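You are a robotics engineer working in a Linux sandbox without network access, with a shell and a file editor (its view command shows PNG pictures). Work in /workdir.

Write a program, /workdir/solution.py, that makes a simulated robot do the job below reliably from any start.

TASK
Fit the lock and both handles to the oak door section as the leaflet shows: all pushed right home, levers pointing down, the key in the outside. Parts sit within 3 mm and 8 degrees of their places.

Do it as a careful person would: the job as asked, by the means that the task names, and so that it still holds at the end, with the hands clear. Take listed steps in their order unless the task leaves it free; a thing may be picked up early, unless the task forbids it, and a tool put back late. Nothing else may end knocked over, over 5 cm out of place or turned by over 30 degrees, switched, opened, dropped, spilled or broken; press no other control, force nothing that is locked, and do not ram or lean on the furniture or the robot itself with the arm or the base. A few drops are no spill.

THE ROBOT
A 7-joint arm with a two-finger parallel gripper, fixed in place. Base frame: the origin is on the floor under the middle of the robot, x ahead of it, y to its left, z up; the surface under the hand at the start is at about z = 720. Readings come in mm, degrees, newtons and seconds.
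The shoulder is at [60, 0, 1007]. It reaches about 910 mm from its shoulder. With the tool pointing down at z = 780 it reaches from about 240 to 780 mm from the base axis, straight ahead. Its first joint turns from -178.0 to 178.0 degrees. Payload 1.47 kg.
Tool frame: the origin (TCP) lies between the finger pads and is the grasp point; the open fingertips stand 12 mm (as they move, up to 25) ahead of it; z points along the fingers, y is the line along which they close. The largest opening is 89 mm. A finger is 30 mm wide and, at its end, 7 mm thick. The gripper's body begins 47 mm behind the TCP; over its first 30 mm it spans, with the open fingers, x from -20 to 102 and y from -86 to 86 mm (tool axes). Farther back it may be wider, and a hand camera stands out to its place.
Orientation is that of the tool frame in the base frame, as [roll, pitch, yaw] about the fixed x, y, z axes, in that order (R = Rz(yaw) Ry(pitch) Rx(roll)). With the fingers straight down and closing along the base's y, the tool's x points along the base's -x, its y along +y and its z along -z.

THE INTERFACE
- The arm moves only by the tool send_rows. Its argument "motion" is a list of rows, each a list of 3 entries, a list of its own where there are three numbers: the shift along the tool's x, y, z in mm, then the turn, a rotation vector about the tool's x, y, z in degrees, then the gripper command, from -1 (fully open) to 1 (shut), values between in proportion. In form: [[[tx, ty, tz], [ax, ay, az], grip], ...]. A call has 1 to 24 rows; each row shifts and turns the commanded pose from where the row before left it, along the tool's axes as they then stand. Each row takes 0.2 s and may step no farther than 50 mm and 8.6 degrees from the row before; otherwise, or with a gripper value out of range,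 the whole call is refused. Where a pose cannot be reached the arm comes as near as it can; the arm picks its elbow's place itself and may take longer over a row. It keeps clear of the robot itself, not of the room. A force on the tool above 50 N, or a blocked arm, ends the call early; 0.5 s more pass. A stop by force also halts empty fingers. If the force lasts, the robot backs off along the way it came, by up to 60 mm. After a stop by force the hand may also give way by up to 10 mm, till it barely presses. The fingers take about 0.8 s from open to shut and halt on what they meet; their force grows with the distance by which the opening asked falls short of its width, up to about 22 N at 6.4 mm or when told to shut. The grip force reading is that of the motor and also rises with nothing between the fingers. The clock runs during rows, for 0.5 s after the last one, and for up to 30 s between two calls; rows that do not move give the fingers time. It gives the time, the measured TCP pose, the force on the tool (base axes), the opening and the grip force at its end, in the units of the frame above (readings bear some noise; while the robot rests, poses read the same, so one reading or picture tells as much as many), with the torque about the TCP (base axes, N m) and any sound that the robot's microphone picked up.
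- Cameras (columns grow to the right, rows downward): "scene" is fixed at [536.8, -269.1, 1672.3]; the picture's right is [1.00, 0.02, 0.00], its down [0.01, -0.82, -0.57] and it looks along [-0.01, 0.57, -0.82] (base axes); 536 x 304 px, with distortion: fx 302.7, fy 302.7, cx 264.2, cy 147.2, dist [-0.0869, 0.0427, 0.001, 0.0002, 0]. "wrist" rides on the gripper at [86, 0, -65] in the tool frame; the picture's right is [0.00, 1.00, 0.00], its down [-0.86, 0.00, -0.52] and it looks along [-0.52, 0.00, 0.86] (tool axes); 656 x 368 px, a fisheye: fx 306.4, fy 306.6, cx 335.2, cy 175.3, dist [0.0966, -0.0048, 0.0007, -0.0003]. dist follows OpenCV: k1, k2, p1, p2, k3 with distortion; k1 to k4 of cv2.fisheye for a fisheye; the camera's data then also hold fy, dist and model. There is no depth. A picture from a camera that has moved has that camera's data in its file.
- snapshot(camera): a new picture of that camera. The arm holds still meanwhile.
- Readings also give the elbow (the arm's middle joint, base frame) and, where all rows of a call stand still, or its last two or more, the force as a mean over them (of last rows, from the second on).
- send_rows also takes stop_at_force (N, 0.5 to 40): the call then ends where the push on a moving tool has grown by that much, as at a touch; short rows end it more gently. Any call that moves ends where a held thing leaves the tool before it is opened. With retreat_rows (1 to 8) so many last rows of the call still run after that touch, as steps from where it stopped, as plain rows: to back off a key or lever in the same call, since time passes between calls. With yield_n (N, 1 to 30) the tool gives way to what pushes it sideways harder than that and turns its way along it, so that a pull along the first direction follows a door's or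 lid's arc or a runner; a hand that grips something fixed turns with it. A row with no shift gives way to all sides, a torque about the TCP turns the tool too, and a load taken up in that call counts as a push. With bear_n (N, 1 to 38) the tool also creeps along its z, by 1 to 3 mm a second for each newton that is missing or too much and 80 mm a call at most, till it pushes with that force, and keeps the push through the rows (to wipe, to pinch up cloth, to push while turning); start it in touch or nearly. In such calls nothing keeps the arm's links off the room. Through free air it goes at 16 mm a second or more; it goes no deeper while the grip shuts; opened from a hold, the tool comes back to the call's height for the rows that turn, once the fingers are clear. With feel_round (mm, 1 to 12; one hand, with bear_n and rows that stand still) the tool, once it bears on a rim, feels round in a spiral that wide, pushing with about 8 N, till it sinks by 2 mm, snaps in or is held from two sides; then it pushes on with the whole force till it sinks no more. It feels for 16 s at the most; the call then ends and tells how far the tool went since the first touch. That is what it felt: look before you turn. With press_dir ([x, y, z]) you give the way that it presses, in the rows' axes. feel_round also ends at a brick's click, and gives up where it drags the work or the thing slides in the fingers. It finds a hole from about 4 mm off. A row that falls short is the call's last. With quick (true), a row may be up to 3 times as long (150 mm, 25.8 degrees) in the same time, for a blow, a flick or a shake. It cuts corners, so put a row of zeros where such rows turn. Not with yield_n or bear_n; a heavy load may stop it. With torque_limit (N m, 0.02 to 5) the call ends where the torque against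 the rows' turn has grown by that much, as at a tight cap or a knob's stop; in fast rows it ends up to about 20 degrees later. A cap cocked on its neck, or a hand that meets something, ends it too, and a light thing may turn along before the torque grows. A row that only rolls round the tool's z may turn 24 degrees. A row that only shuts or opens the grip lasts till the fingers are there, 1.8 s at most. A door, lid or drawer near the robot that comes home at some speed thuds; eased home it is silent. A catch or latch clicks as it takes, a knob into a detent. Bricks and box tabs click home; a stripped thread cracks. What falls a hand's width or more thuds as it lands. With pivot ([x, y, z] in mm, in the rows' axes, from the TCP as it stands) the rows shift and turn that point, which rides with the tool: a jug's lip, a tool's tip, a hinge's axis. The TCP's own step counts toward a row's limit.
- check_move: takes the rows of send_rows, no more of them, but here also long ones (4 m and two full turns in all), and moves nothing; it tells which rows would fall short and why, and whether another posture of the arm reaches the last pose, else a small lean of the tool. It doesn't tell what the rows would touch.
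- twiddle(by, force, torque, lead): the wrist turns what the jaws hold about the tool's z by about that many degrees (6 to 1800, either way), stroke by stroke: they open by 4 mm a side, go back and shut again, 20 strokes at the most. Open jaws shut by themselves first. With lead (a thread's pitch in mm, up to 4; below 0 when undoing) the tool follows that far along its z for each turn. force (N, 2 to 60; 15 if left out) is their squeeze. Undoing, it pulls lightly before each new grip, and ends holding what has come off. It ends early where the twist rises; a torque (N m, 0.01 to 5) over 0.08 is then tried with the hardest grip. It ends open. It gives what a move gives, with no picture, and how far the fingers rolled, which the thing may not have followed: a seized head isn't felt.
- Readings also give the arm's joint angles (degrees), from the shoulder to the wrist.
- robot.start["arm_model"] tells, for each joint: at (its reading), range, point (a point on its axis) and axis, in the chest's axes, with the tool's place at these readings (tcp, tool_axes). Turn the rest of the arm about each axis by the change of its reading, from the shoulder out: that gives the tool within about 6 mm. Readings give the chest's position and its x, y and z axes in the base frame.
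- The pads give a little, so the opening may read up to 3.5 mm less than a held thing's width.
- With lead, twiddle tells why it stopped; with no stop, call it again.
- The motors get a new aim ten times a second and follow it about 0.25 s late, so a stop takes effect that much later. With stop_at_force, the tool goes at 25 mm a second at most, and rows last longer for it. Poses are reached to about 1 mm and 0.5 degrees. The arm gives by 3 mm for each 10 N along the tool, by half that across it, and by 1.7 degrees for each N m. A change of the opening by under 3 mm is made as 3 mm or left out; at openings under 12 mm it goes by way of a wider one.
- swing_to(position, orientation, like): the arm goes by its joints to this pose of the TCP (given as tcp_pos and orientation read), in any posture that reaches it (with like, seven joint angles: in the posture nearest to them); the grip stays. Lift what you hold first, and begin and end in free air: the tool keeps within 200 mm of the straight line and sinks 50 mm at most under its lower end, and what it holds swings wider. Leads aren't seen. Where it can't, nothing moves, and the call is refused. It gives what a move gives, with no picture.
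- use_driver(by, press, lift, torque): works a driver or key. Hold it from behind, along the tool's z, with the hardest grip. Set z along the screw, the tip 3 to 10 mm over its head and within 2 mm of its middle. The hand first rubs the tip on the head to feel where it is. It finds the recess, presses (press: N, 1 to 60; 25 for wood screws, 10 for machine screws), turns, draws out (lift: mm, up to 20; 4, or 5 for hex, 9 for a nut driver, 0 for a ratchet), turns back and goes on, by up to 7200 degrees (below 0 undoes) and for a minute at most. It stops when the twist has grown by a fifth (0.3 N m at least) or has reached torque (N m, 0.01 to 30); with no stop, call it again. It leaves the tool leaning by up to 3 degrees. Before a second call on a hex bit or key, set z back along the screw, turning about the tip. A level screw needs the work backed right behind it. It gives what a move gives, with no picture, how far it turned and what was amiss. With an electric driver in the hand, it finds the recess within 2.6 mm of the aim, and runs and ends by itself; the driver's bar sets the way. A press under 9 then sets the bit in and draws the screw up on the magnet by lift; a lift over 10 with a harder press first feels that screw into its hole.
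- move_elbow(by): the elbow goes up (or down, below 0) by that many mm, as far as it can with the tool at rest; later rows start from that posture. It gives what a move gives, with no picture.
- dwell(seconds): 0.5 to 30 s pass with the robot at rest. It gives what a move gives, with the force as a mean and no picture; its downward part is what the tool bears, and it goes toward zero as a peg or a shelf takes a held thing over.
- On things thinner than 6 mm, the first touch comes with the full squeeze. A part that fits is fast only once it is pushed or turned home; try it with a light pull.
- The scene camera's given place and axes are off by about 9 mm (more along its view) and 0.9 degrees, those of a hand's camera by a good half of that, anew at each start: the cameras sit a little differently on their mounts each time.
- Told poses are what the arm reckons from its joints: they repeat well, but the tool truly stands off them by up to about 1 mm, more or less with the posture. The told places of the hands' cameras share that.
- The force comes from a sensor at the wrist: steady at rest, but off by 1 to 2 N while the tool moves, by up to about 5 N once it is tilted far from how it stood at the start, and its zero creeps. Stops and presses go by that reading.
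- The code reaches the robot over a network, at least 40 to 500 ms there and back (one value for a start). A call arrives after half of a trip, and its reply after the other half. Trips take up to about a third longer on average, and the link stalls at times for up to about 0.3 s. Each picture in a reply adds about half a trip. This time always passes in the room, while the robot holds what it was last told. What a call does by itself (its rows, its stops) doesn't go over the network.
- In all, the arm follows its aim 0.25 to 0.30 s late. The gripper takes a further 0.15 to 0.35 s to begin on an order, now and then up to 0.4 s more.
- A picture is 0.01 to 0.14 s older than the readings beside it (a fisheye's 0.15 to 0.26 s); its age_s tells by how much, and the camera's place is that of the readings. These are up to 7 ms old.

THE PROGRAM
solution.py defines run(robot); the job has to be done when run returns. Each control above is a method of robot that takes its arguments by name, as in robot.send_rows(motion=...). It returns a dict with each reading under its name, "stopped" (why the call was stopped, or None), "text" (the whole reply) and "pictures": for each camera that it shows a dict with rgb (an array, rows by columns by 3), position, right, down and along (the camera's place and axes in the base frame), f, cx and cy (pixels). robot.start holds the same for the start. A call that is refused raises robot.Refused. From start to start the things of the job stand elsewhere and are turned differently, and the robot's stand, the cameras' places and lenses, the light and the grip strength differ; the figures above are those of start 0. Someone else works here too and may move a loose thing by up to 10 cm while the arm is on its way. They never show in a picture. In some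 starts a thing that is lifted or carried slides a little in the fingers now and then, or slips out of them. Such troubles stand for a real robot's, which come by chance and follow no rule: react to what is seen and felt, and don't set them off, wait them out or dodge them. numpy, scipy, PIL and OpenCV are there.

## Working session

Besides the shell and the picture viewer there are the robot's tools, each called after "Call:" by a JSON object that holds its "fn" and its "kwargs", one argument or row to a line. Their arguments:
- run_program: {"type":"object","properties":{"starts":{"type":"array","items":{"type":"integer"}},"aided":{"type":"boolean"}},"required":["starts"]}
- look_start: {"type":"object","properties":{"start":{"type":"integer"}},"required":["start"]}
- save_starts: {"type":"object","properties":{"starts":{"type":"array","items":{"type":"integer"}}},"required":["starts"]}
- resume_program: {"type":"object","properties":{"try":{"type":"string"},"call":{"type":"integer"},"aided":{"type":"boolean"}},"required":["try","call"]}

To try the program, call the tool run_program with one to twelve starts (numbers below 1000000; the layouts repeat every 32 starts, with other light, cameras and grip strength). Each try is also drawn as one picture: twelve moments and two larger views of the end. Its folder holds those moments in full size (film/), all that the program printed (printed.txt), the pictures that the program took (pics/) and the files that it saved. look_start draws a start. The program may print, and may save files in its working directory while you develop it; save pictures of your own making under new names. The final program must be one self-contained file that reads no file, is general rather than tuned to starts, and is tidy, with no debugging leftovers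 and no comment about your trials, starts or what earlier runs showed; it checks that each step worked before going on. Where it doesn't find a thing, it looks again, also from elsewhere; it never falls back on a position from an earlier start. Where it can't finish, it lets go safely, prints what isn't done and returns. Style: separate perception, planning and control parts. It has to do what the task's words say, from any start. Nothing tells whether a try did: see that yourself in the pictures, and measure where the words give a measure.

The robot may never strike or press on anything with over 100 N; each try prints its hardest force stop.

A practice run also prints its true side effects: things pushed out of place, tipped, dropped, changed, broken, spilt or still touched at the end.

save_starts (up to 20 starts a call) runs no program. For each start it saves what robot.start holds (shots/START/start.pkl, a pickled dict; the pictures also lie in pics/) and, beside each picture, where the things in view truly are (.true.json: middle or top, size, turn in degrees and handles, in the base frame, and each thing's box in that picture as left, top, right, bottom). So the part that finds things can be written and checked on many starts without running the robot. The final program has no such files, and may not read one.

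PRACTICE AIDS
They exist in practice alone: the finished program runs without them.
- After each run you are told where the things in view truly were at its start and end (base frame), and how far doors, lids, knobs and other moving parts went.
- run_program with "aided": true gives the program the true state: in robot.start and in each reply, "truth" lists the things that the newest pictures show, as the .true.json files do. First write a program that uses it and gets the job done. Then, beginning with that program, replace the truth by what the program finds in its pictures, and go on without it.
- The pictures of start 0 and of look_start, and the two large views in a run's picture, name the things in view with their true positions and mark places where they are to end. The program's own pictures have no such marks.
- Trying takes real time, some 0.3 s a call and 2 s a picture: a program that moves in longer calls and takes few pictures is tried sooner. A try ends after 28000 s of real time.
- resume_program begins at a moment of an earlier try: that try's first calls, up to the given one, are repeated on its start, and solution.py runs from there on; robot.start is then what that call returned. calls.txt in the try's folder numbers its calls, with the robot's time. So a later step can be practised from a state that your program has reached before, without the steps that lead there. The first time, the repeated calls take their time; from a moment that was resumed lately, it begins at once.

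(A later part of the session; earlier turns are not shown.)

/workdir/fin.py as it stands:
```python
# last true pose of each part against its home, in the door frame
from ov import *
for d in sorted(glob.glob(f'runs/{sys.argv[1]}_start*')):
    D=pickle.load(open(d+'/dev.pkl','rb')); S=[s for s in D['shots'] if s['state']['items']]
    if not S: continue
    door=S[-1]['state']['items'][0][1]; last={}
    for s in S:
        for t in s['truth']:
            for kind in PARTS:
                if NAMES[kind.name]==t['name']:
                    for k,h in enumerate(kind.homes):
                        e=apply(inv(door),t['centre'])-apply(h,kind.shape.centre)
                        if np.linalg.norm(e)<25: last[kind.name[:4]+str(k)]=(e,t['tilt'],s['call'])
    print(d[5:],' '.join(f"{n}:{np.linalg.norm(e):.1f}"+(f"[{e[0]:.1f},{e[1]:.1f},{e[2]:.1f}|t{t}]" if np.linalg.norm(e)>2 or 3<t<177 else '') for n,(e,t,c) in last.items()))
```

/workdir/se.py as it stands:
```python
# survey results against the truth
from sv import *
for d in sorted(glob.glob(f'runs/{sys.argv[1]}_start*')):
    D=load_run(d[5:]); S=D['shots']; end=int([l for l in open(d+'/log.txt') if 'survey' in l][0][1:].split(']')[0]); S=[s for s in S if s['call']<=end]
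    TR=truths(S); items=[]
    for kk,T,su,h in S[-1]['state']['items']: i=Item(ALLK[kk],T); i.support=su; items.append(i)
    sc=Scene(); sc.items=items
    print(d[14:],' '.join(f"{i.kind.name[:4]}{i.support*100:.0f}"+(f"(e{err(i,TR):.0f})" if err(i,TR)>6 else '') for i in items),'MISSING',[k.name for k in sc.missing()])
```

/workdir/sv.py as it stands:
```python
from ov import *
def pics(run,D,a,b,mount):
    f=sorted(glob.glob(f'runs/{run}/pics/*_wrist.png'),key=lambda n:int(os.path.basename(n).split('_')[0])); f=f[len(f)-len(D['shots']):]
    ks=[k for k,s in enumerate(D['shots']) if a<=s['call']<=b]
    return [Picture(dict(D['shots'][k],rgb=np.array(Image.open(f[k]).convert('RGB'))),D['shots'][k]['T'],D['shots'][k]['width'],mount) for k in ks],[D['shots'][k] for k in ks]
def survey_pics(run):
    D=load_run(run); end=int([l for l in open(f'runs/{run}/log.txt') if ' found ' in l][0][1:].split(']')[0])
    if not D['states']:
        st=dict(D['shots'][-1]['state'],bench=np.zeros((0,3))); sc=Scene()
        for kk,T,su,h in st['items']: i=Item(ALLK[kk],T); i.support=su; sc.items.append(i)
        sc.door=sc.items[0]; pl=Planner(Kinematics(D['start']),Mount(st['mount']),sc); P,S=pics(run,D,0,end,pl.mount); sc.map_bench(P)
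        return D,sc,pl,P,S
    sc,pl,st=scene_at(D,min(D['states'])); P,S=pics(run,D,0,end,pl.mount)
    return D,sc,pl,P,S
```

Call:
{"fn": "run_program", "kwargs": {
  "starts": [12,14,16,17,18,19,20,21,5,29,27,0],
  "aided": true
}}

```text
start 12: the program ran to its end; ended at 2956 s after 1488 calls; force stops 0; side effects: none; picture: runs/049_start12/film.png
truly, at the start (base frame, mm): sash lock middle [277.0, 649.0, 772.0], turned -62.0 degrees; square spindle middle [702.0, 159.0, 747.0], turned -46.0 degrees; lock cylinder middle [654.0, 100.0, 751.0], turned -46.0 degrees; lever rose middle [365.0, 526.0, 745.0], turned -68.0 degrees; keyhole plate middle [312.0, 560.0, 754.0], turned -62.0 degrees; steel lever middle [262.0, 416.0, 730.0], turned 176.0 degrees; lever rose middle [448.0, -4.0, 745.0], turned -121.0 degrees; keyhole plate middle [581.0, 148.0, 754.0], turned -46.0 degrees; steel lever middle [359.0, 119.0, 729.0], turned 18.0 degrees; door key middle [592.0, 57.0, 747.0], turned -46.0 degrees
truly, at the end (base frame, mm): sash lock middle [407.0, 329.0, 879.0], turned -45.0 degrees; lock cylinder middle [372.0, 310.0, 860.0], turned -45.0 degrees; lever rose middle [418.0, 369.0, 860.0], turned 135.0 degrees; keyhole plate middle [353.0, 330.0, 859.0], turned -45.0 degrees; steel lever middle [389.0, 397.0, 806.0], turned 135.0 degrees; steel lever middle [476.0, 311.0, 806.0], turned -45.0 degrees; brown sample box lid flap middle [622.0, 756.0, 721.0], turned to 0.0 degrees (shut 90.0, open 0.0); leaflet middle [748.0, 355.0, 853.0], turned -46.0 degrees; lock board middle [274.0, 591.0, 752.0], turned -62.0 degrees; brown sample box left lid wing middle [754.0, 747.0, 721.0], turned to 0.0 degrees (shut 90.0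, open 0.0); brown sample box lid middle [686.0, 820.0, 721.0], turned to 0.0 degrees (shut 90.0, open 0.0); leaflet middle [896.0, 506.0, 853.0], turned 135.0 degrees
truly, parts that move: brown sample box lid flap turns from 90 (shut) to 0 (open) degrees: 0 at the start, 0 to 0 on the way, 0 at the end; brown sample box right lid wing turns from 90 (shut) to 0 (open) degrees: 0 at the start, 0 to 0 on the way, 0 at the end; brown sample box lid turns from 90 (shut) to 0 (open) degrees: 0 at the start, 0 to 0 on the way, 0 at the end; brown sample box left lid wing turns from 90 (shut) to 0 (open) degrees: 0 at the start, 0 to 0 on the way, 0 at the end
Not fitted: keyhole plate.

start 14: the program ran to its end; ended at 1615 s after 805 calls; force stops 0; side effects: none; picture: runs/049_start14/film.png
truly, at the start (base frame, mm): sash lock middle [450.0, 189.0, 772.0], turned -73.0 degrees; square spindle middle [536.0, -437.0, 747.0], turned -84.0 degrees; lock cylinder middle [462.0, -455.0, 751.0], turned -84.0 degrees; lever rose middle [356.0, -28.0, 745.0], turned 117.0 degrees; keyhole plate middle [511.0, 148.0, 754.0], turned -83.0 degrees; steel lever middle [388.0, 53.0, 729.0], turned 95.0 degrees; lever rose middle [364.0, -240.0, 745.0], turned 130.0 degrees; keyhole plate middle [433.0, -373.0, 754.0], turned -84.0 degrees; steel lever middle [300.0, -302.0, 729.0], turned 123.0 degrees; door key middle [386.0, -451.0, 747.0], turned -84.0 degrees; cylinder board middle [418.0, -419.0, 752.0], turned -84.0 degrees; leaflet middle [718.0, -325.0, 853.0], turned -90.0 degrees
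truly, at the end (base frame, mm): sash lock middle [470.0, -105.0, 879.0], turned -90.0 degrees; lock cylinder middle [432.0, -104.0, 860.0], turned -90.0 degrees; lever rose middle [506.0, -84.0, 860.0], turned 90.0 degrees; keyhole plate middle [432.0, -132.0, 859.0], turned -90.0 degrees; steel lever middle [506.0, -166.0, 806.0], turned -91.0 degrees; lever rose middle [506.0, -126.0, 860.0], turned -90.0 degrees; keyhole plate middle [432.0, -78.0, 859.0], turned -90.0 degrees; steel lever middle [506.0, -45.0, 806.0], turned 91.0 degrees; door key middle [438.0, -139.0, 859.0], turned -90.0 degrees; lock board middle [486.0, 190.0, 752.0], turned -83.0 degrees; leaflet middle [718.0, -325.0, 853.0], turned -90.0 degrees
truly, parts that move: brown sample box lid flap turns from 90 (shut) to 0 (open) degrees: 0 at the start, 0 to 0 on the way, 0 at the end
All parts are fitted and home.

start 16: the program ran to its end; ended at 1478 s after 808 calls; force stops 0; side effects: none; picture: runs/049_start16/film.png
truly, at the start (base frame, mm): sash lock middle [498.0, 231.0, 772.0], turned 96.0 degrees; square spindle middle [605.0, -420.0, 747.0], turned -90.0 degrees; lock cylinder middle [530.0, -430.0, 751.0], turned -90.0 degrees; lever rose middle [321.0, -13.0, 745.0], turned 3.0 degrees; keyhole plate middle [541.0, 166.0, 754.0], turned -87.0 degrees; steel lever middle [297.0, 36.0, 729.0], turned 88.0 degrees; lever rose middle [652.0, -32.0, 745.0], turned 33.0 degrees; keyhole plate middle [510.0, -345.0, 754.0], turned -90.0 degrees; steel lever middle [429.0, -226.0, 729.0], turned -67.0 degrees; door key middle [455.0, -417.0, 747.0], turned -90.0 degrees; cylinder board middle [490.0, -390.0, 752.0], turned -90.0 degrees
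truly, at the end (base frame, mm): sash lock middle [520.0, -105.0, 879.0], turned -90.0 degrees; lock cylinder middle [482.0, -104.0, 860.0], turned -90.0 degrees; lever rose middle [556.0, -126.0, 860.0], turned -90.0 degrees; keyhole plate middle [482.0, -132.0, 859.0], turned -90.0 degrees; steel lever middle [556.0, -45.0, 807.0], turned 90.0 degrees; lever rose middle [556.0, -84.0, 860.0], turned 90.0 degrees; keyhole plate middle [482.0, -78.0, 859.0], turned -90.0 degrees; steel lever middle [556.0, -166.0, 806.0], turned -90.0 degrees; door key middle [488.0, -138.0, 859.0], turned -90.0 degrees; lock board middle [518.0, 210.0, 752.0], turned -87.0 degrees
truly, parts that move: brown sample box lid flap turns from 90 (shut) to 0 (open) degrees: 0 at the start, 0 to 0 on the way, 0 at the end; brown sample box left lid wing turns from 90 (shut) to 0 (open) degrees: 0 at the start, 0 to 0 on the way, 0 at the end; brown sample box lid turns from 90 (shut) to 0 (open) degrees: 0 at the start, 0 to 0 on the way, 0 at the end; brown sample box right lid wing turns from 90 (shut) to 0 (open) degrees: 0 at the start, 0 to 0 on the way, 0 at the end
All parts are fitted and home.

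start 17: the program ran to its end; ended at 1952 s after 1045 calls; force stops 0; side effects: none; picture: runs/049_start17/film.png
truly, at the start (base frame, mm): sash lock middle [301.0, 591.0, 772.0], turned -50.0 degrees; square spindle middle [802.0, 164.0, 747.0], turned -44.0 degrees; lock cylinder middle [757.0, 103.0, 751.0], turned -44.0 degrees; lever rose middle [505.0, 505.0, 745.0], turned -72.0 degrees; keyhole plate middle [369.0, 582.0, 754.0], turned -48.0 degrees; steel lever middle [331.0, 346.0, 736.0], turned 58.0 degrees; lever rose middle [642.0, 99.0, 754.0], turned 66.0 degrees; keyhole plate middle [682.0, 148.0, 754.0], turned -44.0 degrees; steel lever middle [515.0, 194.0, 729.0], turned -31.0 degrees; door key middle [696.0, 58.0, 747.0], turned -44.0 degrees
truly, at the end (base frame, mm): sash lock middle [513.0, 364.0, 879.0], turned -45.0 degrees; lock cylinder middle [485.0, 338.0, 860.0], turned -45.0 degrees; lever rose middle [524.0, 404.0, 860.0], turned 135.0 degrees; keyhole plate middle [466.0, 357.0, 859.0], turned -45.0 degrees; steel lever middle [582.0, 346.0, 806.0], turned -45.0 degrees; lever rose middle [553.0, 375.0, 860.0], turned -45.0 degrees; keyhole plate middle [506.0, 318.0, 859.0], turned -45.0 degrees; steel lever middle [496.0, 432.0, 806.0], turned 135.0 degrees; door key middle [514.0, 318.0, 859.0], turned -45.0 degrees; lock board middle [324.0, 602.0, 752.0], turned -48.0 degrees; leaflet middle [839.0, 403.0, 853.0], turned -46.0 degrees
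truly, parts that move: brown sample box lid flap turns from 90 (shut) to 0 (open) degrees: 0 at the start, 0 to 0 on the way, 0 at the end
All parts are fitted and home.

start 18: the program ran to its end; ended at 1449 s after 859 calls; force stops 0; side effects: none; picture: runs/049_start18/film.png
truly, at the start (base frame, mm): sash lock middle [550.0, 310.0, 772.0], turned -94.0 degrees; square spindle middle [603.0, -365.0, 747.0], turned -85.0 degrees; lock cylinder middle [529.0, -381.0, 751.0], turned -85.0 degrees; lever rose middle [616.0, 68.0, 745.0], turned 135.0 degrees; keyhole plate middle [533.0, 216.0, 754.0], turned -94.0 degrees; steel lever middle [431.0, 57.0, 729.0], turned 115.0 degrees; lever rose middle [282.0, -166.0, 745.0], turned -54.0 degrees; keyhole plate middle [502.0, -298.0, 754.0], turned -85.0 degrees; steel lever middle [411.0, -208.0, 729.0], turned 128.0 degrees; door key middle [453.0, -375.0, 747.0], turned -85.0 degrees
truly, at the end (base frame, mm): sash lock middle [520.0, -55.0, 879.0], turned -90.0 degrees; lock cylinder middle [481.0, -55.0, 860.0], turned -90.0 degrees; lever rose middle [556.0, -76.0, 860.0], turned -90.0 degrees; keyhole plate middle [481.0, -83.0, 859.0], turned -90.0 degrees; steel lever middle [555.0, 5.0, 806.0], turned 90.0 degrees; lever rose middle [556.0, -34.0, 860.0], turned 90.0 degrees; keyhole plate middle [482.0, -28.0, 859.0], turned -90.0 degrees; steel lever middle [556.0, -116.0, 806.0], turned -90.0 degrees; door key middle [488.0, -89.0, 859.0], turned -90.0 degrees; lock board middle [516.0, 263.0, 752.0], turned -94.0 degrees; leaflet middle [769.0, -241.0, 853.0], turned -90.0 degrees
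truly, parts that move: brown sample box lid flap turns from 90 (shut) to 0 (open) degrees: 0 at the start, 0 to 0 on the way, 0 at the end
All parts are fitted and home.

start 19: the program ran to its end; ended at 1614 s after 943 calls; force stops 0; side effects: none; picture: runs/049_start19/film.png
truly, at the start (base frame, mm): sash lock middle [317.0, 590.0, 772.0], turned 119.0 degrees; square spindle middle [821.0, 173.0, 747.0], turned -52.0 degrees; lock cylinder middle [767.0, 119.0, 751.0], turned -52.0 degrees; lever rose middle [471.0, 647.0, 745.0], turned 116.0 degrees; keyhole plate middle [318.0, 523.0, 754.0], turned -51.0 degrees; steel lever middle [339.0, 334.0, 729.0], turned -166.0 degrees; lever rose middle [601.0, 331.0, 745.0], turned 35.0 degrees; keyhole plate middle [700.0, 174.0, 754.0], turned -52.0 degrees; steel lever middle [467.0, 151.0, 729.0], turned -34.0 degrees; door key middle [701.0, 83.0, 747.0], turned -52.0 degrees
truly, at the end (base frame, mm): sash lock middle [513.0, 364.0, 879.0], turned -45.0 degrees; lock cylinder middle [485.0, 338.0, 860.0], turned -45.0 degrees; lever rose middle [524.0, 404.0, 860.0], turned 135.0 degrees; keyhole plate middle [505.0, 318.0, 859.0], turned -45.0 degrees; steel lever middle [495.0, 432.0, 806.0], turned 135.0 degrees; lever rose middle [553.0, 375.0, 860.0], turned -45.0 degrees; keyhole plate middle [466.0, 357.0, 859.0], turned -44.0 degrees; steel lever middle [581.0, 347.0, 806.0], turned -45.0 degrees; door key middle [513.0, 318.0, 859.0], turned -45.0 degrees; lock board middle [274.0, 544.0, 752.0], turned -51.0 degrees; leaflet middle [858.0, 370.0, 853.0], turned -45.0 degrees
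truly, parts that move: brown sample box lid flap turns from 90 (shut) to 0 (open) degrees: 0 at the start, 0 to 0 on the way, 0 at the end; brown sample box right lid wing turns from 90 (shut) to 0 (open) degrees: 0 at the start, 0 to 0 on the way, 0 at the end; brown sample box lid turns from 90 (shut) to 0 (open) degrees: 0 at the start, 0 to 0 on the way, 0 at the end; brown sample box left lid wing turns from 90 (shut) to 0 (open) degrees: 0 at the start, 0 to 0 on the way, 0 at the end
All parts are fitted and home.

start 20: the program ran to its end; ended at 1893 s after 1012 calls; force stops 0; side effects: none; picture: runs/049_start20/film.png
truly, at the start (base frame, mm): sash lock middle [236.0, 562.0, 772.0], turned -50.0 degrees; square spindle middle [717.0, 180.0, 747.0], turned -45.0 degrees; lock cylinder middle [671.0, 119.0, 751.0], turned -45.0 degrees; lever rose middle [366.0, 686.0, 745.0], turned -110.0 degrees; keyhole plate middle [289.0, 483.0, 754.0], turned -50.0 degrees; steel lever middle [281.0, 380.0, 729.0], turned -38.0 degrees; lever rose middle [469.0, 191.0, 745.0], turned 45.0 degrees; keyhole plate middle [597.0, 165.0, 754.0], turned -45.0 degrees; steel lever middle [418.0, 170.0, 729.0], turned 55.0 degrees; door key middle [610.0, 75.0, 747.0], turned -45.0 degrees
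truly, at the end (base frame, mm): sash lock middle [442.0, 364.0, 879.0], turned -45.0 degrees; lock cylinder middle [415.0, 337.0, 860.0], turned -45.0 degrees; lever rose middle [453.0, 404.0, 860.0], turned 135.0 degrees; keyhole plate middle [395.0, 357.0, 859.0], turned -45.0 degrees; steel lever middle [425.0, 432.0, 806.0], turned 135.0 degrees; lever rose middle [482.0, 375.0, 860.0], turned -45.0 degrees; keyhole plate middle [434.0, 318.0, 859.0], turned -45.0 degrees; steel lever middle [511.0, 346.0, 806.0], turned -45.0 degrees; door key middle [444.0, 318.0, 859.0], turned -45.0 degrees; lock board middle [245.0, 504.0, 752.0], turned -50.0 degrees
truly, parts that move: brown sample box lid flap turns from 90 (shut) to 0 (open) degrees: 0 at the start, 0 to 0 on the way, 0 at the end; brown sample box right lid wing turns from 90 (shut) to 0 (open) degrees: 0 at the start, 0 to 0 on the way, 0 at the end; brown sample box lid turns from 90 (shut) to 0 (open) degrees: 0 at the start, 0 to 0 on the way, 0 at the end; brown sample box left lid wing turns from 90 (shut) to 0 (open) degrees: 0 at the start, 0 to 0 on the way, 0 at the end
All parts are fitted and home.

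start 21: the program ran to its end; ended at 2160 s after 1246 calls; force stops 0; side effects: none; picture: runs/049_start21/film.png
truly, at the start (base frame, mm): sash lock middle [437.0, 371.0, 731.0], turned 96.0 degrees; square spindle middle [557.0, -359.0, 747.0], turned -88.0 degrees; lock cylinder middle [482.0, -371.0, 751.0], turned -88.0 degrees; lever rose middle [649.0, 222.0, 745.0], turned 179.0 degrees; keyhole plate middle [443.0, 151.0, 754.0], turned -105.0 degrees; steel lever middle [380.0, 93.0, 734.0], turned -154.0 degrees; lever rose middle [292.0, -343.0, 754.0], turned -11.0 degrees; keyhole plate middle [459.0, -287.0, 754.0], turned -88.0 degrees; steel lever middle [326.0, -217.0, 735.0], turned 161.0 degrees; door key middle [407.0, -361.0, 747.0], turned -88.0 degrees
truly, at the end (base frame, mm): sash lock middle [470.0, -55.0, 879.0], turned -90.0 degrees; lock cylinder middle [432.0, -55.0, 860.0], turned -89.0 degrees; lever rose middle [506.0, -76.0, 860.0], turned -90.0 degrees; keyhole plate middle [432.0, -82.0, 859.0], turned -90.0 degrees; steel lever middle [506.0, -116.0, 806.0], turned -91.0 degrees; lever rose middle [506.0, -34.0, 860.0], turned 90.0 degrees; keyhole plate middle [431.0, -27.0, 859.0], turned -90.0 degrees; steel lever middle [505.0, 5.0, 806.0], turned 91.0 degrees; door key middle [438.0, -89.0, 859.0], turned -89.0 degrees; lock board middle [436.0, 199.0, 752.0], turned -105.0 degrees
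truly, parts that move: brown sample box lid flap turns from 90 (shut) to 0 (open) degrees: 0 at the start, 0 to 0 on the way, 0 at the end; brown sample box right lid wing turns from 90 (shut) to 0 (open) degrees: 0 at the start, 0 to 0 on the way, 0 at the end; brown sample box lid turns from 90 (shut) to 0 (open) degrees: 0 at the start, 0 to 0 on the way, 0 at the end; brown sample box back wall turns from 90 (shut) to 0 (open) degrees: -0 at the start, -0 to -0 on the way, -0 at the end; brown sample box left lid wing turns from 90 (shut) to 0 (open) degrees: 0 at the start, 0 to 0 on the way, 0 at the end
All parts are fitted and home.

start 5: the program ran to its end; ended at 2239 s after 1029 calls; force stops 0; side effects: none; picture: runs/049_start5/film.png
truly, at the start (base frame, mm): sash lock middle [275.0, 611.0, 772.0], turned -45.0 degrees; square spindle middle [786.0, 205.0, 747.0], turned -52.0 degrees; lock cylinder middle [734.0, 150.0, 751.0], turned -52.0 degrees; lever rose middle [191.0, 646.0, 734.0], turned 135.0 degrees; keyhole plate middle [335.0, 537.0, 754.0], turned -45.0 degrees; steel lever middle [370.0, 459.0, 735.0], turned -137.0 degrees; lever rose middle [453.0, 179.0, 745.0], turned 35.0 degrees; keyhole plate middle [665.0, 204.0, 754.0], turned -52.0 degrees; steel lever middle [488.0, 89.0, 733.0], turned 129.0 degrees; door key middle [667.0, 113.0, 747.0], turned -52.0 degrees
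truly, at the end (base frame, mm): sash lock middle [513.0, 364.0, 879.0], turned -45.0 degrees; lock cylinder middle [486.0, 338.0, 860.0], turned -45.0 degrees; lever rose middle [553.0, 375.0, 860.0], turned -45.0 degrees; keyhole plate middle [506.0, 318.0, 859.0], turned -44.0 degrees; steel lever middle [582.0, 347.0, 806.0], turned -44.0 degrees; lever rose middle [524.0, 404.0, 860.0], turned 135.0 degrees; keyhole plate middle [467.0, 357.0, 859.0], turned -45.0 degrees; steel lever middle [496.0, 432.0, 806.0], turned 135.0 degrees; door key middle [514.0, 318.0, 859.0], turned -45.0 degrees; lock board middle [289.0, 555.0, 752.0], turned -44.0 degrees; leaflet middle [832.0, 410.0, 853.0], turned -44.0 degrees; cylinder board middle [677.0, 157.0, 752.0], turned -52.0 degrees
truly, parts that move: brown sample box lid flap turns from 90 (shut) to 0 (open) degrees: 0 at the start, 0 to 0 on the way, 0 at the end
All parts are fitted and home.

start 29: the program ran to its end; ended at 2894 s after 1358 calls; force stops 0; side effects: none; picture: runs/049_start29/film.png
truly, at the start (base frame, mm): sash lock middle [337.0, 576.0, 772.0], turned 124.0 degrees; square spindle middle [707.0, 146.0, 747.0], turned -43.0 degrees; lock cylinder middle [663.0, 84.0, 751.0], turned -43.0 degrees; lever rose middle [418.0, 534.0, 754.0], turned -120.0 degrees; keyhole plate middle [362.0, 512.0, 754.0], turned -55.0 degrees; steel lever middle [206.0, 359.0, 729.0], turned -56.0 degrees; lever rose middle [579.0, -27.0, 754.0], turned -129.0 degrees; keyhole plate middle [588.0, 128.0, 754.0], turned -43.0 degrees; steel lever middle [392.0, 89.0, 729.0], turned 9.0 degrees; door key middle [603.0, 38.0, 747.0], turned -43.0 degrees
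truly, at the end (base frame, mm): sash lock middle [442.0, 293.0, 879.0], turned -45.0 degrees; lock cylinder middle [414.0, 266.0, 860.0], turned -45.0 degrees; steel lever middle [511.0, 276.0, 806.0], turned -45.0 degrees; lever rose middle [453.0, 333.0, 860.0], turned 135.0 degrees; keyhole plate middle [395.0, 286.0, 859.0], turned -45.0 degrees; steel lever middle [424.0, 360.0, 806.0], turned 136.0 degrees; lock board middle [320.0, 537.0, 752.0], turned -55.0 degrees; leaflet middle [768.0, 324.0, 853.0], turned -48.0 degrees
truly, parts that move: brown sample box lid flap turns from 90 (shut) to 0 (open) degrees: 0 at the start, 0 to 0 on the way, 0 at the end; brown sample box right lid wing turns from 90 (shut) to 0 (open) degrees: 0 at the start, 0 to 0 on the way, 0 at the end; brown sample box lid turns from 90 (shut) to 0 (open) degrees: 0 at the start, 0 to 0 on the way, 0 at the end
All parts are fitted and home.

start 27: the program ran to its end; ended at 1382 s after 814 calls; force stops 0; side effects: none; picture: runs/049_start27/film.png
truly, at the start (base frame, mm): sash lock middle [186.0, 634.0, 772.0], turned -41.0 degrees; square spindle middle [702.0, 185.0, 747.0], turned -50.0 degrees; lock cylinder middle [650.0, 129.0, 751.0], turned -50.0 degrees; lever rose middle [213.0, 472.0, 754.0], turned -43.0 degrees; keyhole plate middle [251.0, 563.0, 754.0], turned -41.0 degrees; steel lever middle [273.0, 363.0, 729.0], turned -169.0 degrees; lever rose middle [741.0, 81.0, 745.0], turned -2.0 degrees; keyhole plate middle [581.0, 181.0, 754.0], turned -50.0 degrees; steel lever middle [425.0, 201.0, 731.0], turned 144.0 degrees; door key middle [585.0, 90.0, 747.0], turned -50.0 degrees
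truly, at the end (base frame, mm): sash lock middle [442.0, 364.0, 879.0], turned -45.0 degrees; lock cylinder middle [415.0, 337.0, 860.0], turned -45.0 degrees; lever rose middle [482.0, 375.0, 860.0], turned -45.0 degrees; keyhole plate middle [434.0, 317.0, 859.0], turned -45.0 degrees; steel lever middle [511.0, 347.0, 806.0], turned -45.0 degrees; lever rose middle [453.0, 404.0, 860.0], turned 135.0 degrees; keyhole plate middle [396.0, 356.0, 859.0], turned -45.0 degrees; steel lever middle [425.0, 432.0, 806.0], turned 135.0 degrees; door key middle [443.0, 317.0, 859.0], turned -45.0 degrees; lock board middle [204.0, 577.0, 752.0], turned -42.0 degrees
truly, parts that move: brown sample box lid flap turns from 90 (shut) to 0 (open) degrees: 0 at the start, 0 to 0 on the way, 0 at the end
All parts are fitted and home.

start 0: the program ran to its end; ended at 1639 s after 867 calls; force stops 0; side effects: none; picture: runs/049_start0/film.png
truly, at the start (base frame, mm): sash lock middle [322.0, 627.0, 772.0], turned -58.0 degrees; square spindle middle [792.0, 146.0, 747.0], turned -42.0 degrees; lock cylinder middle [750.0, 84.0, 751.0], turned -42.0 degrees; lever rose middle [389.0, 368.0, 745.0], turned -162.0 degrees; keyhole plate middle [364.0, 541.0, 754.0], turned -58.0 degrees; steel lever middle [226.0, 367.0, 730.0], turned 128.0 degrees; lever rose middle [510.0, 235.0, 745.0], turned 64.0 degrees; keyhole plate middle [673.0, 125.0, 754.0], turned -42.0 degrees; steel lever middle [459.0, 165.0, 729.0], turned -4.0 degrees; door key middle [691.0, 36.0, 747.0], turned -42.0 degrees; lock board middle [323.0, 568.0, 752.0], turned -58.0 degrees
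truly, at the end (base frame, mm): sash lock middle [477.0, 329.0, 879.0], turned -45.0 degrees; lock cylinder middle [450.0, 303.0, 860.0], turned -46.0 degrees; lever rose middle [517.0, 340.0, 860.0], turned -45.0 degrees; keyhole plate middle [470.0, 282.0, 859.0], turned -45.0 degrees; steel lever middle [545.0, 311.0, 806.0], turned -46.0 degrees; lever rose middle [488.0, 369.0, 860.0], turned 135.0 degrees; keyhole plate middle [431.0, 322.0, 859.0], turned -45.0 degrees; steel lever middle [461.0, 397.0, 806.0], turned 135.0 degrees; door key middle [478.0, 282.0, 859.0], turned -45.0 degrees; lock board middle [323.0, 568.0, 752.0], turned -58.0 degrees
truly, parts that move: brown sample box lid flap turns from 90 (shut) to 0 (open) degrees: 0 at the start, 0 to 0 on the way, 0 at the end
All parts are fitted and home.
```

```bash
cd /workdir && ./sm 049 && python3 fin.py 049 && python3 se.py 049
```

```text
## runs/049_start0 [867] END clock 1639 cpu 202 wall 2581
[346]    stop: row 2: it sank and bears again, or is held from two sides [ 0.3 -1.1 -1. ] []
[523] SETBACK the lever is not where it was
[673] SETBACK something is not where it was
## runs/049_start12 [1488] END clock 2956 cpu 756 wall 4345
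[818]  inspect 4 keyhol0 0.21 -11.0(0.2) cylind0 0.52 11.4(11.3) key0 0.61 0.8(0.5) keyhol1 0.60 -12.3(-11.9) 
[1265]  plan NONE 0s
[1265]  clearing NONE 0s
[1265]  clearing NONE 0s
[1265]  clearing NONE 0s
[1265]  clearing NONE 0s
[1265]  clearing NONE 0s
[1265]  clearing NONE 0s
[1265]  clearing NONE 0s
[1265]  clearing NONE 0s
[1265]  clearing NONE 0s
[1265]  clearing NONE 0s
[1265]  clearing NONE 1s
[1265]  clearing NONE 0s
## runs/049_start14 [805] END clock 1615 cpu 165 wall 2489
[474]    stop: row 2: it sank and bears again, or is held from two sides [-0.5  0.7  0.1] []
## runs/049_start16 [808] END clock 1478 cpu 162 wall 2367
## runs/049_start17 [1045] END clock 1951 cpu 257 wall 2910
[282]  err [-0.  -0.9 -0.2] SLID 
[469]    stop: row 9: the held thing left the tool [-0.3  0.2  0.2] ['heard: thud']
[474] SETBACK the rose slipped from the fingers
[516]  err [-0.5  1.2  1. ] SLID DOUBT
[516] SETBACK the rose has moved far in the fingers
[591]    stop: row 2: it sank and bears again, or is held from two sides [-0.1  0.  -0.3] []
[641] SETBACK something is not where it was
[797]  err [-0.7 -1.5  0.2] SLID 
## runs/049_start18 [858] END clock 1449 cpu 164 wall 2430
## runs/049_start19 [943] END clock 1614 cpu 208 wall 2620
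[166]  plan NONE 0s
[181]  parking NONE 0s
[200] SETBACK the fingers had no room at the spindle
## runs/049_start20 [1012] END clock 1893 cpu 251 wall 2969
[234]  err [-0.1  0.3  0.9] SLID 
[523]  err [-1.2 -0.9 -0.3] SLID 
[572]  err [-0.9  0.8 -0.7] SLID 
[748]    stop: row 18: the held thing left the tool [-0.3  0.1 -0.5] ['heard: thud']
[749]    stop: None F [-0.4  0.3 -0.2] ['heard: thud']
[753] SETBACK the lever slipped from the fingers
[839]  err [-0.   1.5  1.8] SLID 
## runs/049_start21 [1246] END clock 2160 cpu 401 wall 3331
[230]    stop: row 6: the held thing left the tool [-0.5  0.4 -0.4] []
[235] SETBACK the spindle slipped from the fingers
[459]    stop: row 7: the held thing left the tool [-0.1  0.3  0.2] []
[463] SETBACK the rose slipped from the fingers
[518]    stop: row 2: it sank and bears again, or is held from two sides [-0.7  0.7 -0.6] []
[645]  plan NONE 0s
[645]  carry NONE
[646]  parking NONE 0s
[694]  err [-1.5  1.6  0.5] SLID 
[774] SETBACK the lever does not go in
[858]    stop: row 21: the held thing left the tool [0.8 0.2 0.2] ['heard: thud, thud']
[863] SETBACK the lever slipped from the fingers
[990]  err [-1.  -0.9  1.3] SLID 
[1116]  err [-0.2  1.   1.3] SLID 
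## runs/049_start27 [814] END clock 1382 cpu 173 wall 2363
## runs/049_start29 [1357] END clock 2894 cpu 389 wall 3811
[379]    stop: row 6: the held thing left the tool [ 0.2  0.3 -0.1] []
[384] SETBACK the rose slipped from the fingers
[433] SETBACK there is no free way
[541]  err [-0.1  0.4 -1.3] SLID DOUBT
[541] SETBACK the rose has moved far in the fingers
[584] SETBACK something is not where it was
[592]  plan NONE 0s
[592]  clearing NONE 0s
[592]  clearing NONE 0s
[592]  clearing NONE 0s
[592]  clearing NONE 0s
[592]  clearing NONE 0s
[592]  clearing NONE 0s
[592]  clearing NONE 0s
## runs/049_start5 [1029] END clock 2238 cpu 222 wall 3172
[132]  err [-0.1  0.1 -1. ] SLID 
[255]    stop: row 10: the held thing left the tool [-0.5  0.  -0.2] ['heard: thud']
[260] SETBACK the rose slipped from the fingers
[350]  plan NONE 1s
[364]  parking NONE 0s
[382] SETBACK the fingers had no room at the keyhole plate
[543]  err [-0.3 -0.9 -0.9] SLID 
[645]  err [-0.6 -0.8 -0.3] SLID 
[755]  err [-0.3 -1.3  0.2] SLID 
[841]  err [-1.6  0.2 -0.6] SLID 
[970]  err [-1.   1.5 -1.3] SLID 
049_start0 lock0:1.0 cyli0:1.5 spin0:1.1 rose1:0.6 rose0:0.9 keyh0:1.6 keyh1:1.9 leve0:2.1[-0.6,0.9,-1.8|t1] leve1:2.4[0.8,-1.2,-1.9|t1] key0:1.5
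049_start12 lock0:0.9 cyli0:11.4[0.9,11.3,-0.0|t1] spin0:1.1 keyh1:12.0[1.4,11.9,-1.0|t1] keyh0:17.8[7.8,0.2,-16.0|t92] rose0:1.0 rose1:0.9 leve0:1.7 leve1:1.4 key0:1.6
049_start14 lock0:0.9 cyli0:1.4 spin0:0.7 rose1:0.8 keyh0:1.4 keyh1:1.4 rose0:0.6 leve0:1.8 leve1:2.1[0.5,-1.0,-1.8|t1] key0:1.4
049_start16 lock0:1.0 cyli0:0.4 spin0:1.1 rose1:0.8 keyh0:1.1 keyh1:1.1 rose0:1.4 leve0:1.4 leve1:2.2[-0.3,-2.1,-0.1|t1] key0:0.8
049_start17 lock0:0.6 cyli0:1.5 spin0:0.8 keyh1:1.8 keyh0:1.4 rose0:0.4 rose1:0.2 leve0:1.7 leve1:1.8 key0:1.4
049_start18 lock0:0.7 cyli0:0.7 spin0:0.6 keyh0:1.4 keyh1:1.2 rose1:0.8 rose0:0.4 leve0:1.7 leve1:1.8 key0:1.1
049_start19 lock0:2.1[0.9,-1.2,-1.5|t0] cyli0:1.5 spin0:1.6 keyh1:2.3[0.7,0.1,-2.2|t0] keyh0:2.5[0.7,-1.1,-2.1|t0] rose0:1.8 rose1:2.1[0.9,-1.4,-1.2|t0] leve0:2.6[0.9,-0.3,-2.5|t1] leve1:3.2[0.3,-1.7,-2.7|t1] key0:2.1[0.3,-0.0,-2.1|t2]
049_start20 lock0:1.0 cyli0:0.8 spin0:1.5 keyh1:1.5 keyh0:1.4 rose0:0.7 rose1:1.0 leve0:2.0[0.3,-1.1,-1.7|t1] leve1:2.6[0.4,-1.8,-1.8|t1] key0:1.9
049_start21 lock0:0.4 cyli0:0.4 spin0:0.4 keyh1:1.5 keyh0:1.0 rose1:0.3 rose0:0.6 leve0:1.2 leve1:2.1[-0.6,-1.4,-1.3|t1] key0:1.0
049_start27 lock0:0.8 cyli0:0.5 spin0:0.8 keyh0:1.7 keyh1:1.5 rose0:0.5 rose1:0.4 leve0:1.9 leve1:2.1[0.1,-1.0,-1.9|t1] key0:1.5
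049_start29 lock0:0.4 cyli0:1.4 spin0:0.9 keyh0:0.9 keyh1:1.6 rose1:0.5 rose0:0.5 leve0:1.2 leve1:2.4[-1.8,-1.1,-1.2|t1] key0:0.9
049_start5 lock0:0.8 cyli0:1.8 spin0:1.2 keyh1:1.4 rose0:1.2 rose1:1.1 keyh0:1.4 leve0:1.8 leve1:1.3 key0:1.1
0 door68 cyli68 lock54 leaf70 leaf68 keyh59 cyli68 spin70 key75 keyh63 lock66 leve54 leve44 rose54 rose53 MISSING []
12 door57 cyli58 lock48 leaf72 leaf68(e6) keyh55 cyli63 spin65 key74 keyh57 lock63 leve52 leve45 rose52 rose51 MISSING []
14 door70 cyli70 lock56 leaf70 leaf65 keyh54 cyli65 spin67 key72 keyh67 lock79 leve46 leve38 rose52 rose42 MISSING []
16 door71 cyli66 lock51 leaf67 leaf61 keyh64 cyli67 spin62 key74 keyh56 lock74 leve49 leve48 rose51 rose45 MISSING []
17 door68 cyli68 lock57 leaf76 leaf72 keyh66 cyli71 spin72 key80 keyh58 lock79 leve51 leve50 rose56 rose53 MISSING []
18 door71 cyli71 lock56 leaf67 leaf66 keyh70 cyli68 spin69 key76 keyh65 lock76 leve51 leve43 rose60 rose49 MISSING []
19 door64 cyli61 lock49 leaf66 leaf65 keyh55 cyli62 spin62 key72 keyh54 lock68 leve51 leve46 rose46 rose40 MISSING []
20 door68 cyli67 lock53 leaf72 leaf69 keyh60 cyli63 spin65 key75 keyh56 lock67 leve54 leve46 rose51 rose34 MISSING []
21 door69 cyli65 lock62 leaf71 leaf55 keyh63 cyli60 spin65 key72 keyh58 lock53 leve52 leve43 rose50 rose34 MISSING []
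27 door59 cyli60 lock47 leaf66 leaf66 keyh57 cyli61 spin64 key72 keyh47 lock66 leve48 leve48 rose55 rose45 MISSING []
29 door59 cyli62 lock47 leaf69 leaf66 keyh58 cyli63 spin64 key74 keyh56 lock67 leve45 leve44 rose56 rose49 MISSING []
5 door68 cyli68 lock58 leaf69 leaf68 keyh67 cyli75 spin69 key78 keyh68 lock71 leve62 leve53 rose69 rose46 MISSING []
```

```bash
cd /workdir && W=200 ./lg 049_start12 640 900 | cut -c1-220
```

```text
[641]   aim [-0.3 -0.2  0.7] [0.2 0.  0. ]
[643]   aim [ 0.6 -0.2  0.8] [ 0.1 -0.1  0. ]
[646]   lead 15.0 -> 14.7 F [-0.6  0.5 -1.5] off [ 0.6 -0.2  0.8]
[651]   touch 2 1.60 
[655]   press 10 moved [-0.5 14.9  1.3] left [ 0.5  2.7 -0.6]
[658]   touch 1.5 0.30 
[662]  push lever 10
[671]   press 10 moved [-1.1  4.   2.9] left [ 0.7  2.8 -1.6]
[681]  inspect 4 keyhol0 0.58 0.4(0.2) cylind0 0.59 -0.6(-0.7) spindl0 0.43 -0.2(-0.6) keyhol1 0.55 0.1(0.1) lock0 0.62 -0.0(0.3) lever0 0.56 -0.6(0.4) rose0 0.60 0.9(0.3) rose1 0.64 0.2(0.1) PROUD []
[681] == lever at [-125. -266.   71.] clock 1244 cpu 150 wall 1963
[690]  review 3 cylind 0.53 d0.8/0 key 0.70 d0.4/1 lever 0.48 d1.3/0 1s
[690]  plan HOME1 c0.0 take 0/141 0.0 leave 2/83 0.0 sh0 1s
[703]  picked F [-0.7  0.6 -1.9]
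[703]  carry HOME1 c0.0 take - leave 2/83 0.0 sh0
[715]   touch 0.6 3.10 
[719]   aim [-0.3 -0.6  0.8] [ 0.1 -0.  -0. ]
[721]   aim [-0.5 -0.6  0.9] [-0.   0.1  0. ]
[724]   lead 0.0 -> 0.7 F [-1.   1.3 -2.1] off [-0.5 -0.6  0.9]
[728]   press 10 moved [ 0.1 -0.1 -0.5] left [-0.1 -3.6  0.4]
[734]   touch 1.5 1.60 
[738]  push lever 10
[747]   press 10 moved [-0.4 -5.4 11.4] left [ 0.4 -1.9 -0.9]
[757]  inspect 4 keyhol0 0.58 0.5(0.2) cylind0 0.58 -0.6(-0.7) keyhol1 0.54 0.2(0.1) lock0 0.62 0.1(0.3) lever1 0.50 -0.8(0.9) lever0 0.54 -1.1(-0.2) rose0 0.61 1.0(0.3) rose1 0.59 0.3(0.1) PROUD [] L
[757] == key at [ -61. -322.   27.] clock 1367 cpu 156 wall 2170
[766]  review 3 cylind 0.58 d0.5/0 key 0.72 d0.4/1 0s
[766]  plan HOME0 c0.6 take 0/-51 0.2 leave 0/-82 0.4 sh0 1s
[779]  picked F [-0.6  0.4 -0.1]
[779]  carry HOME0 c0.1 take - leave 0/-82 0.1 sh0
[785]   touch 0.6 1.70 
[789]   aim [ 0.3 -0.7  1.3] [0.2 0.1 0.1]
[791]   aim [ 0.3 -0.6  1.4] [0.2 0.1 0.1]
[794]   lead 0.0 -> 0.0 F [ 0.3  0.4 -3.5] off [ 0.3 -0.6  1.4]
[796]   touch 1.5 0.10 
[800]  push key 10
[808]   press 10 moved [0.1 8.7 0.2] left [-0.1 -0.7  0.3]
[818]  inspect 4 keyhol0 0.21 -11.0(0.2) cylind0 0.52 11.4(11.3) key0 0.61 0.8(0.5) keyhol1 0.60 -12.3(-11.9) lock0 0.63 0.1(0.3) lever1 0.51 -0.7(0.9) lever0 0.56 -1.4(-0.2) rose0 0.59 0.8(0.3) rose1
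[818]  push cylinder 10
[824]   press 10 moved [  0.2 -20.7   0.8] left [-0.   0.7 -0.9]
[834]  inspect 4 cylind0 0.40 -1.1(-1.4) key0 0.53 -11.9(-11.5) keyhol1 0.52 0.1(0.1) lock0 0.62 0.1(0.3) lever1 0.49 -0.8(0.9) lever0 0.54 -1.5(-0.2) rose0 0.58 0.8(0.3) rose1 0.61 0.3(0.1) PROUD ['k
[834]  push key 10
[841]   press 10 moved [ 0.3 19.4  0.4] left [-0.9  0.2 -0.1]
[851]  inspect 4 cylind0 0.42 10.2(9.9) key0 0.59 0.0(0.5) keyhol1 0.62 -11.4(-11.2) lock0 0.61 0.1(0.3) lever1 0.48 -0.7(0.9) lever0 0.53 -1.5(-0.2) rose0 0.59 0.7(0.3) rose1 0.61 0.3(0.1) PROUD ['cy
[851]  push cylinder 10
[856]   press 10 moved [  0.4 -18.1   0.2] left [-0.5 -0.  -0.4]
[866]  inspect 4 cylind0 0.42 -0.1(0.0) key0 0.52 -10.9(-10.8) keyhol1 0.51 -0.6(-1.3) lock0 0.61 0.1(0.3) lever1 0.51 -0.9(0.9) lever0 0.55 -1.6(-0.2) rose0 0.60 0.8(0.3) rose1 0.60 0.4(0.1) PROUD ['
[866]  push key 10
[874]   press 10 moved [ 0.1 19.2  0.7] left [-0.5 -0.4 -0.2]
[884]  inspect 4 cylind0 0.43 10.2(11.3) key0 0.60 0.6(0.5) keyhol1 0.61 -11.9(-12.6) lock0 0.61 0.1(0.3) lever1 0.49 -0.8(0.9) lever0 0.55 -1.6(-0.2) rose0 0.60 0.8(0.3) rose1 0.59 0.3(0.1) PROUD ['c
[884]  push cylinder 16
[889]   press 16 moved [ -0.5 -18.5   0.8] left [ 0.4 -0.2 -0.4]
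[899]  inspect 4 cylind0 0.41 -0.6(0.0) key0 0.53 -11.4(-10.8) keyhol1 0.51 -0.3(-0.6) lock0 0.62 0.1(0.3) lever1 0.50 -0.8(0.9) lever0 0.56 -1.8(-0.2) rose0 0.60 0.7(0.3) rose1 0.61 0.3(0.1) PROUD ['
[899]  push key 16
```

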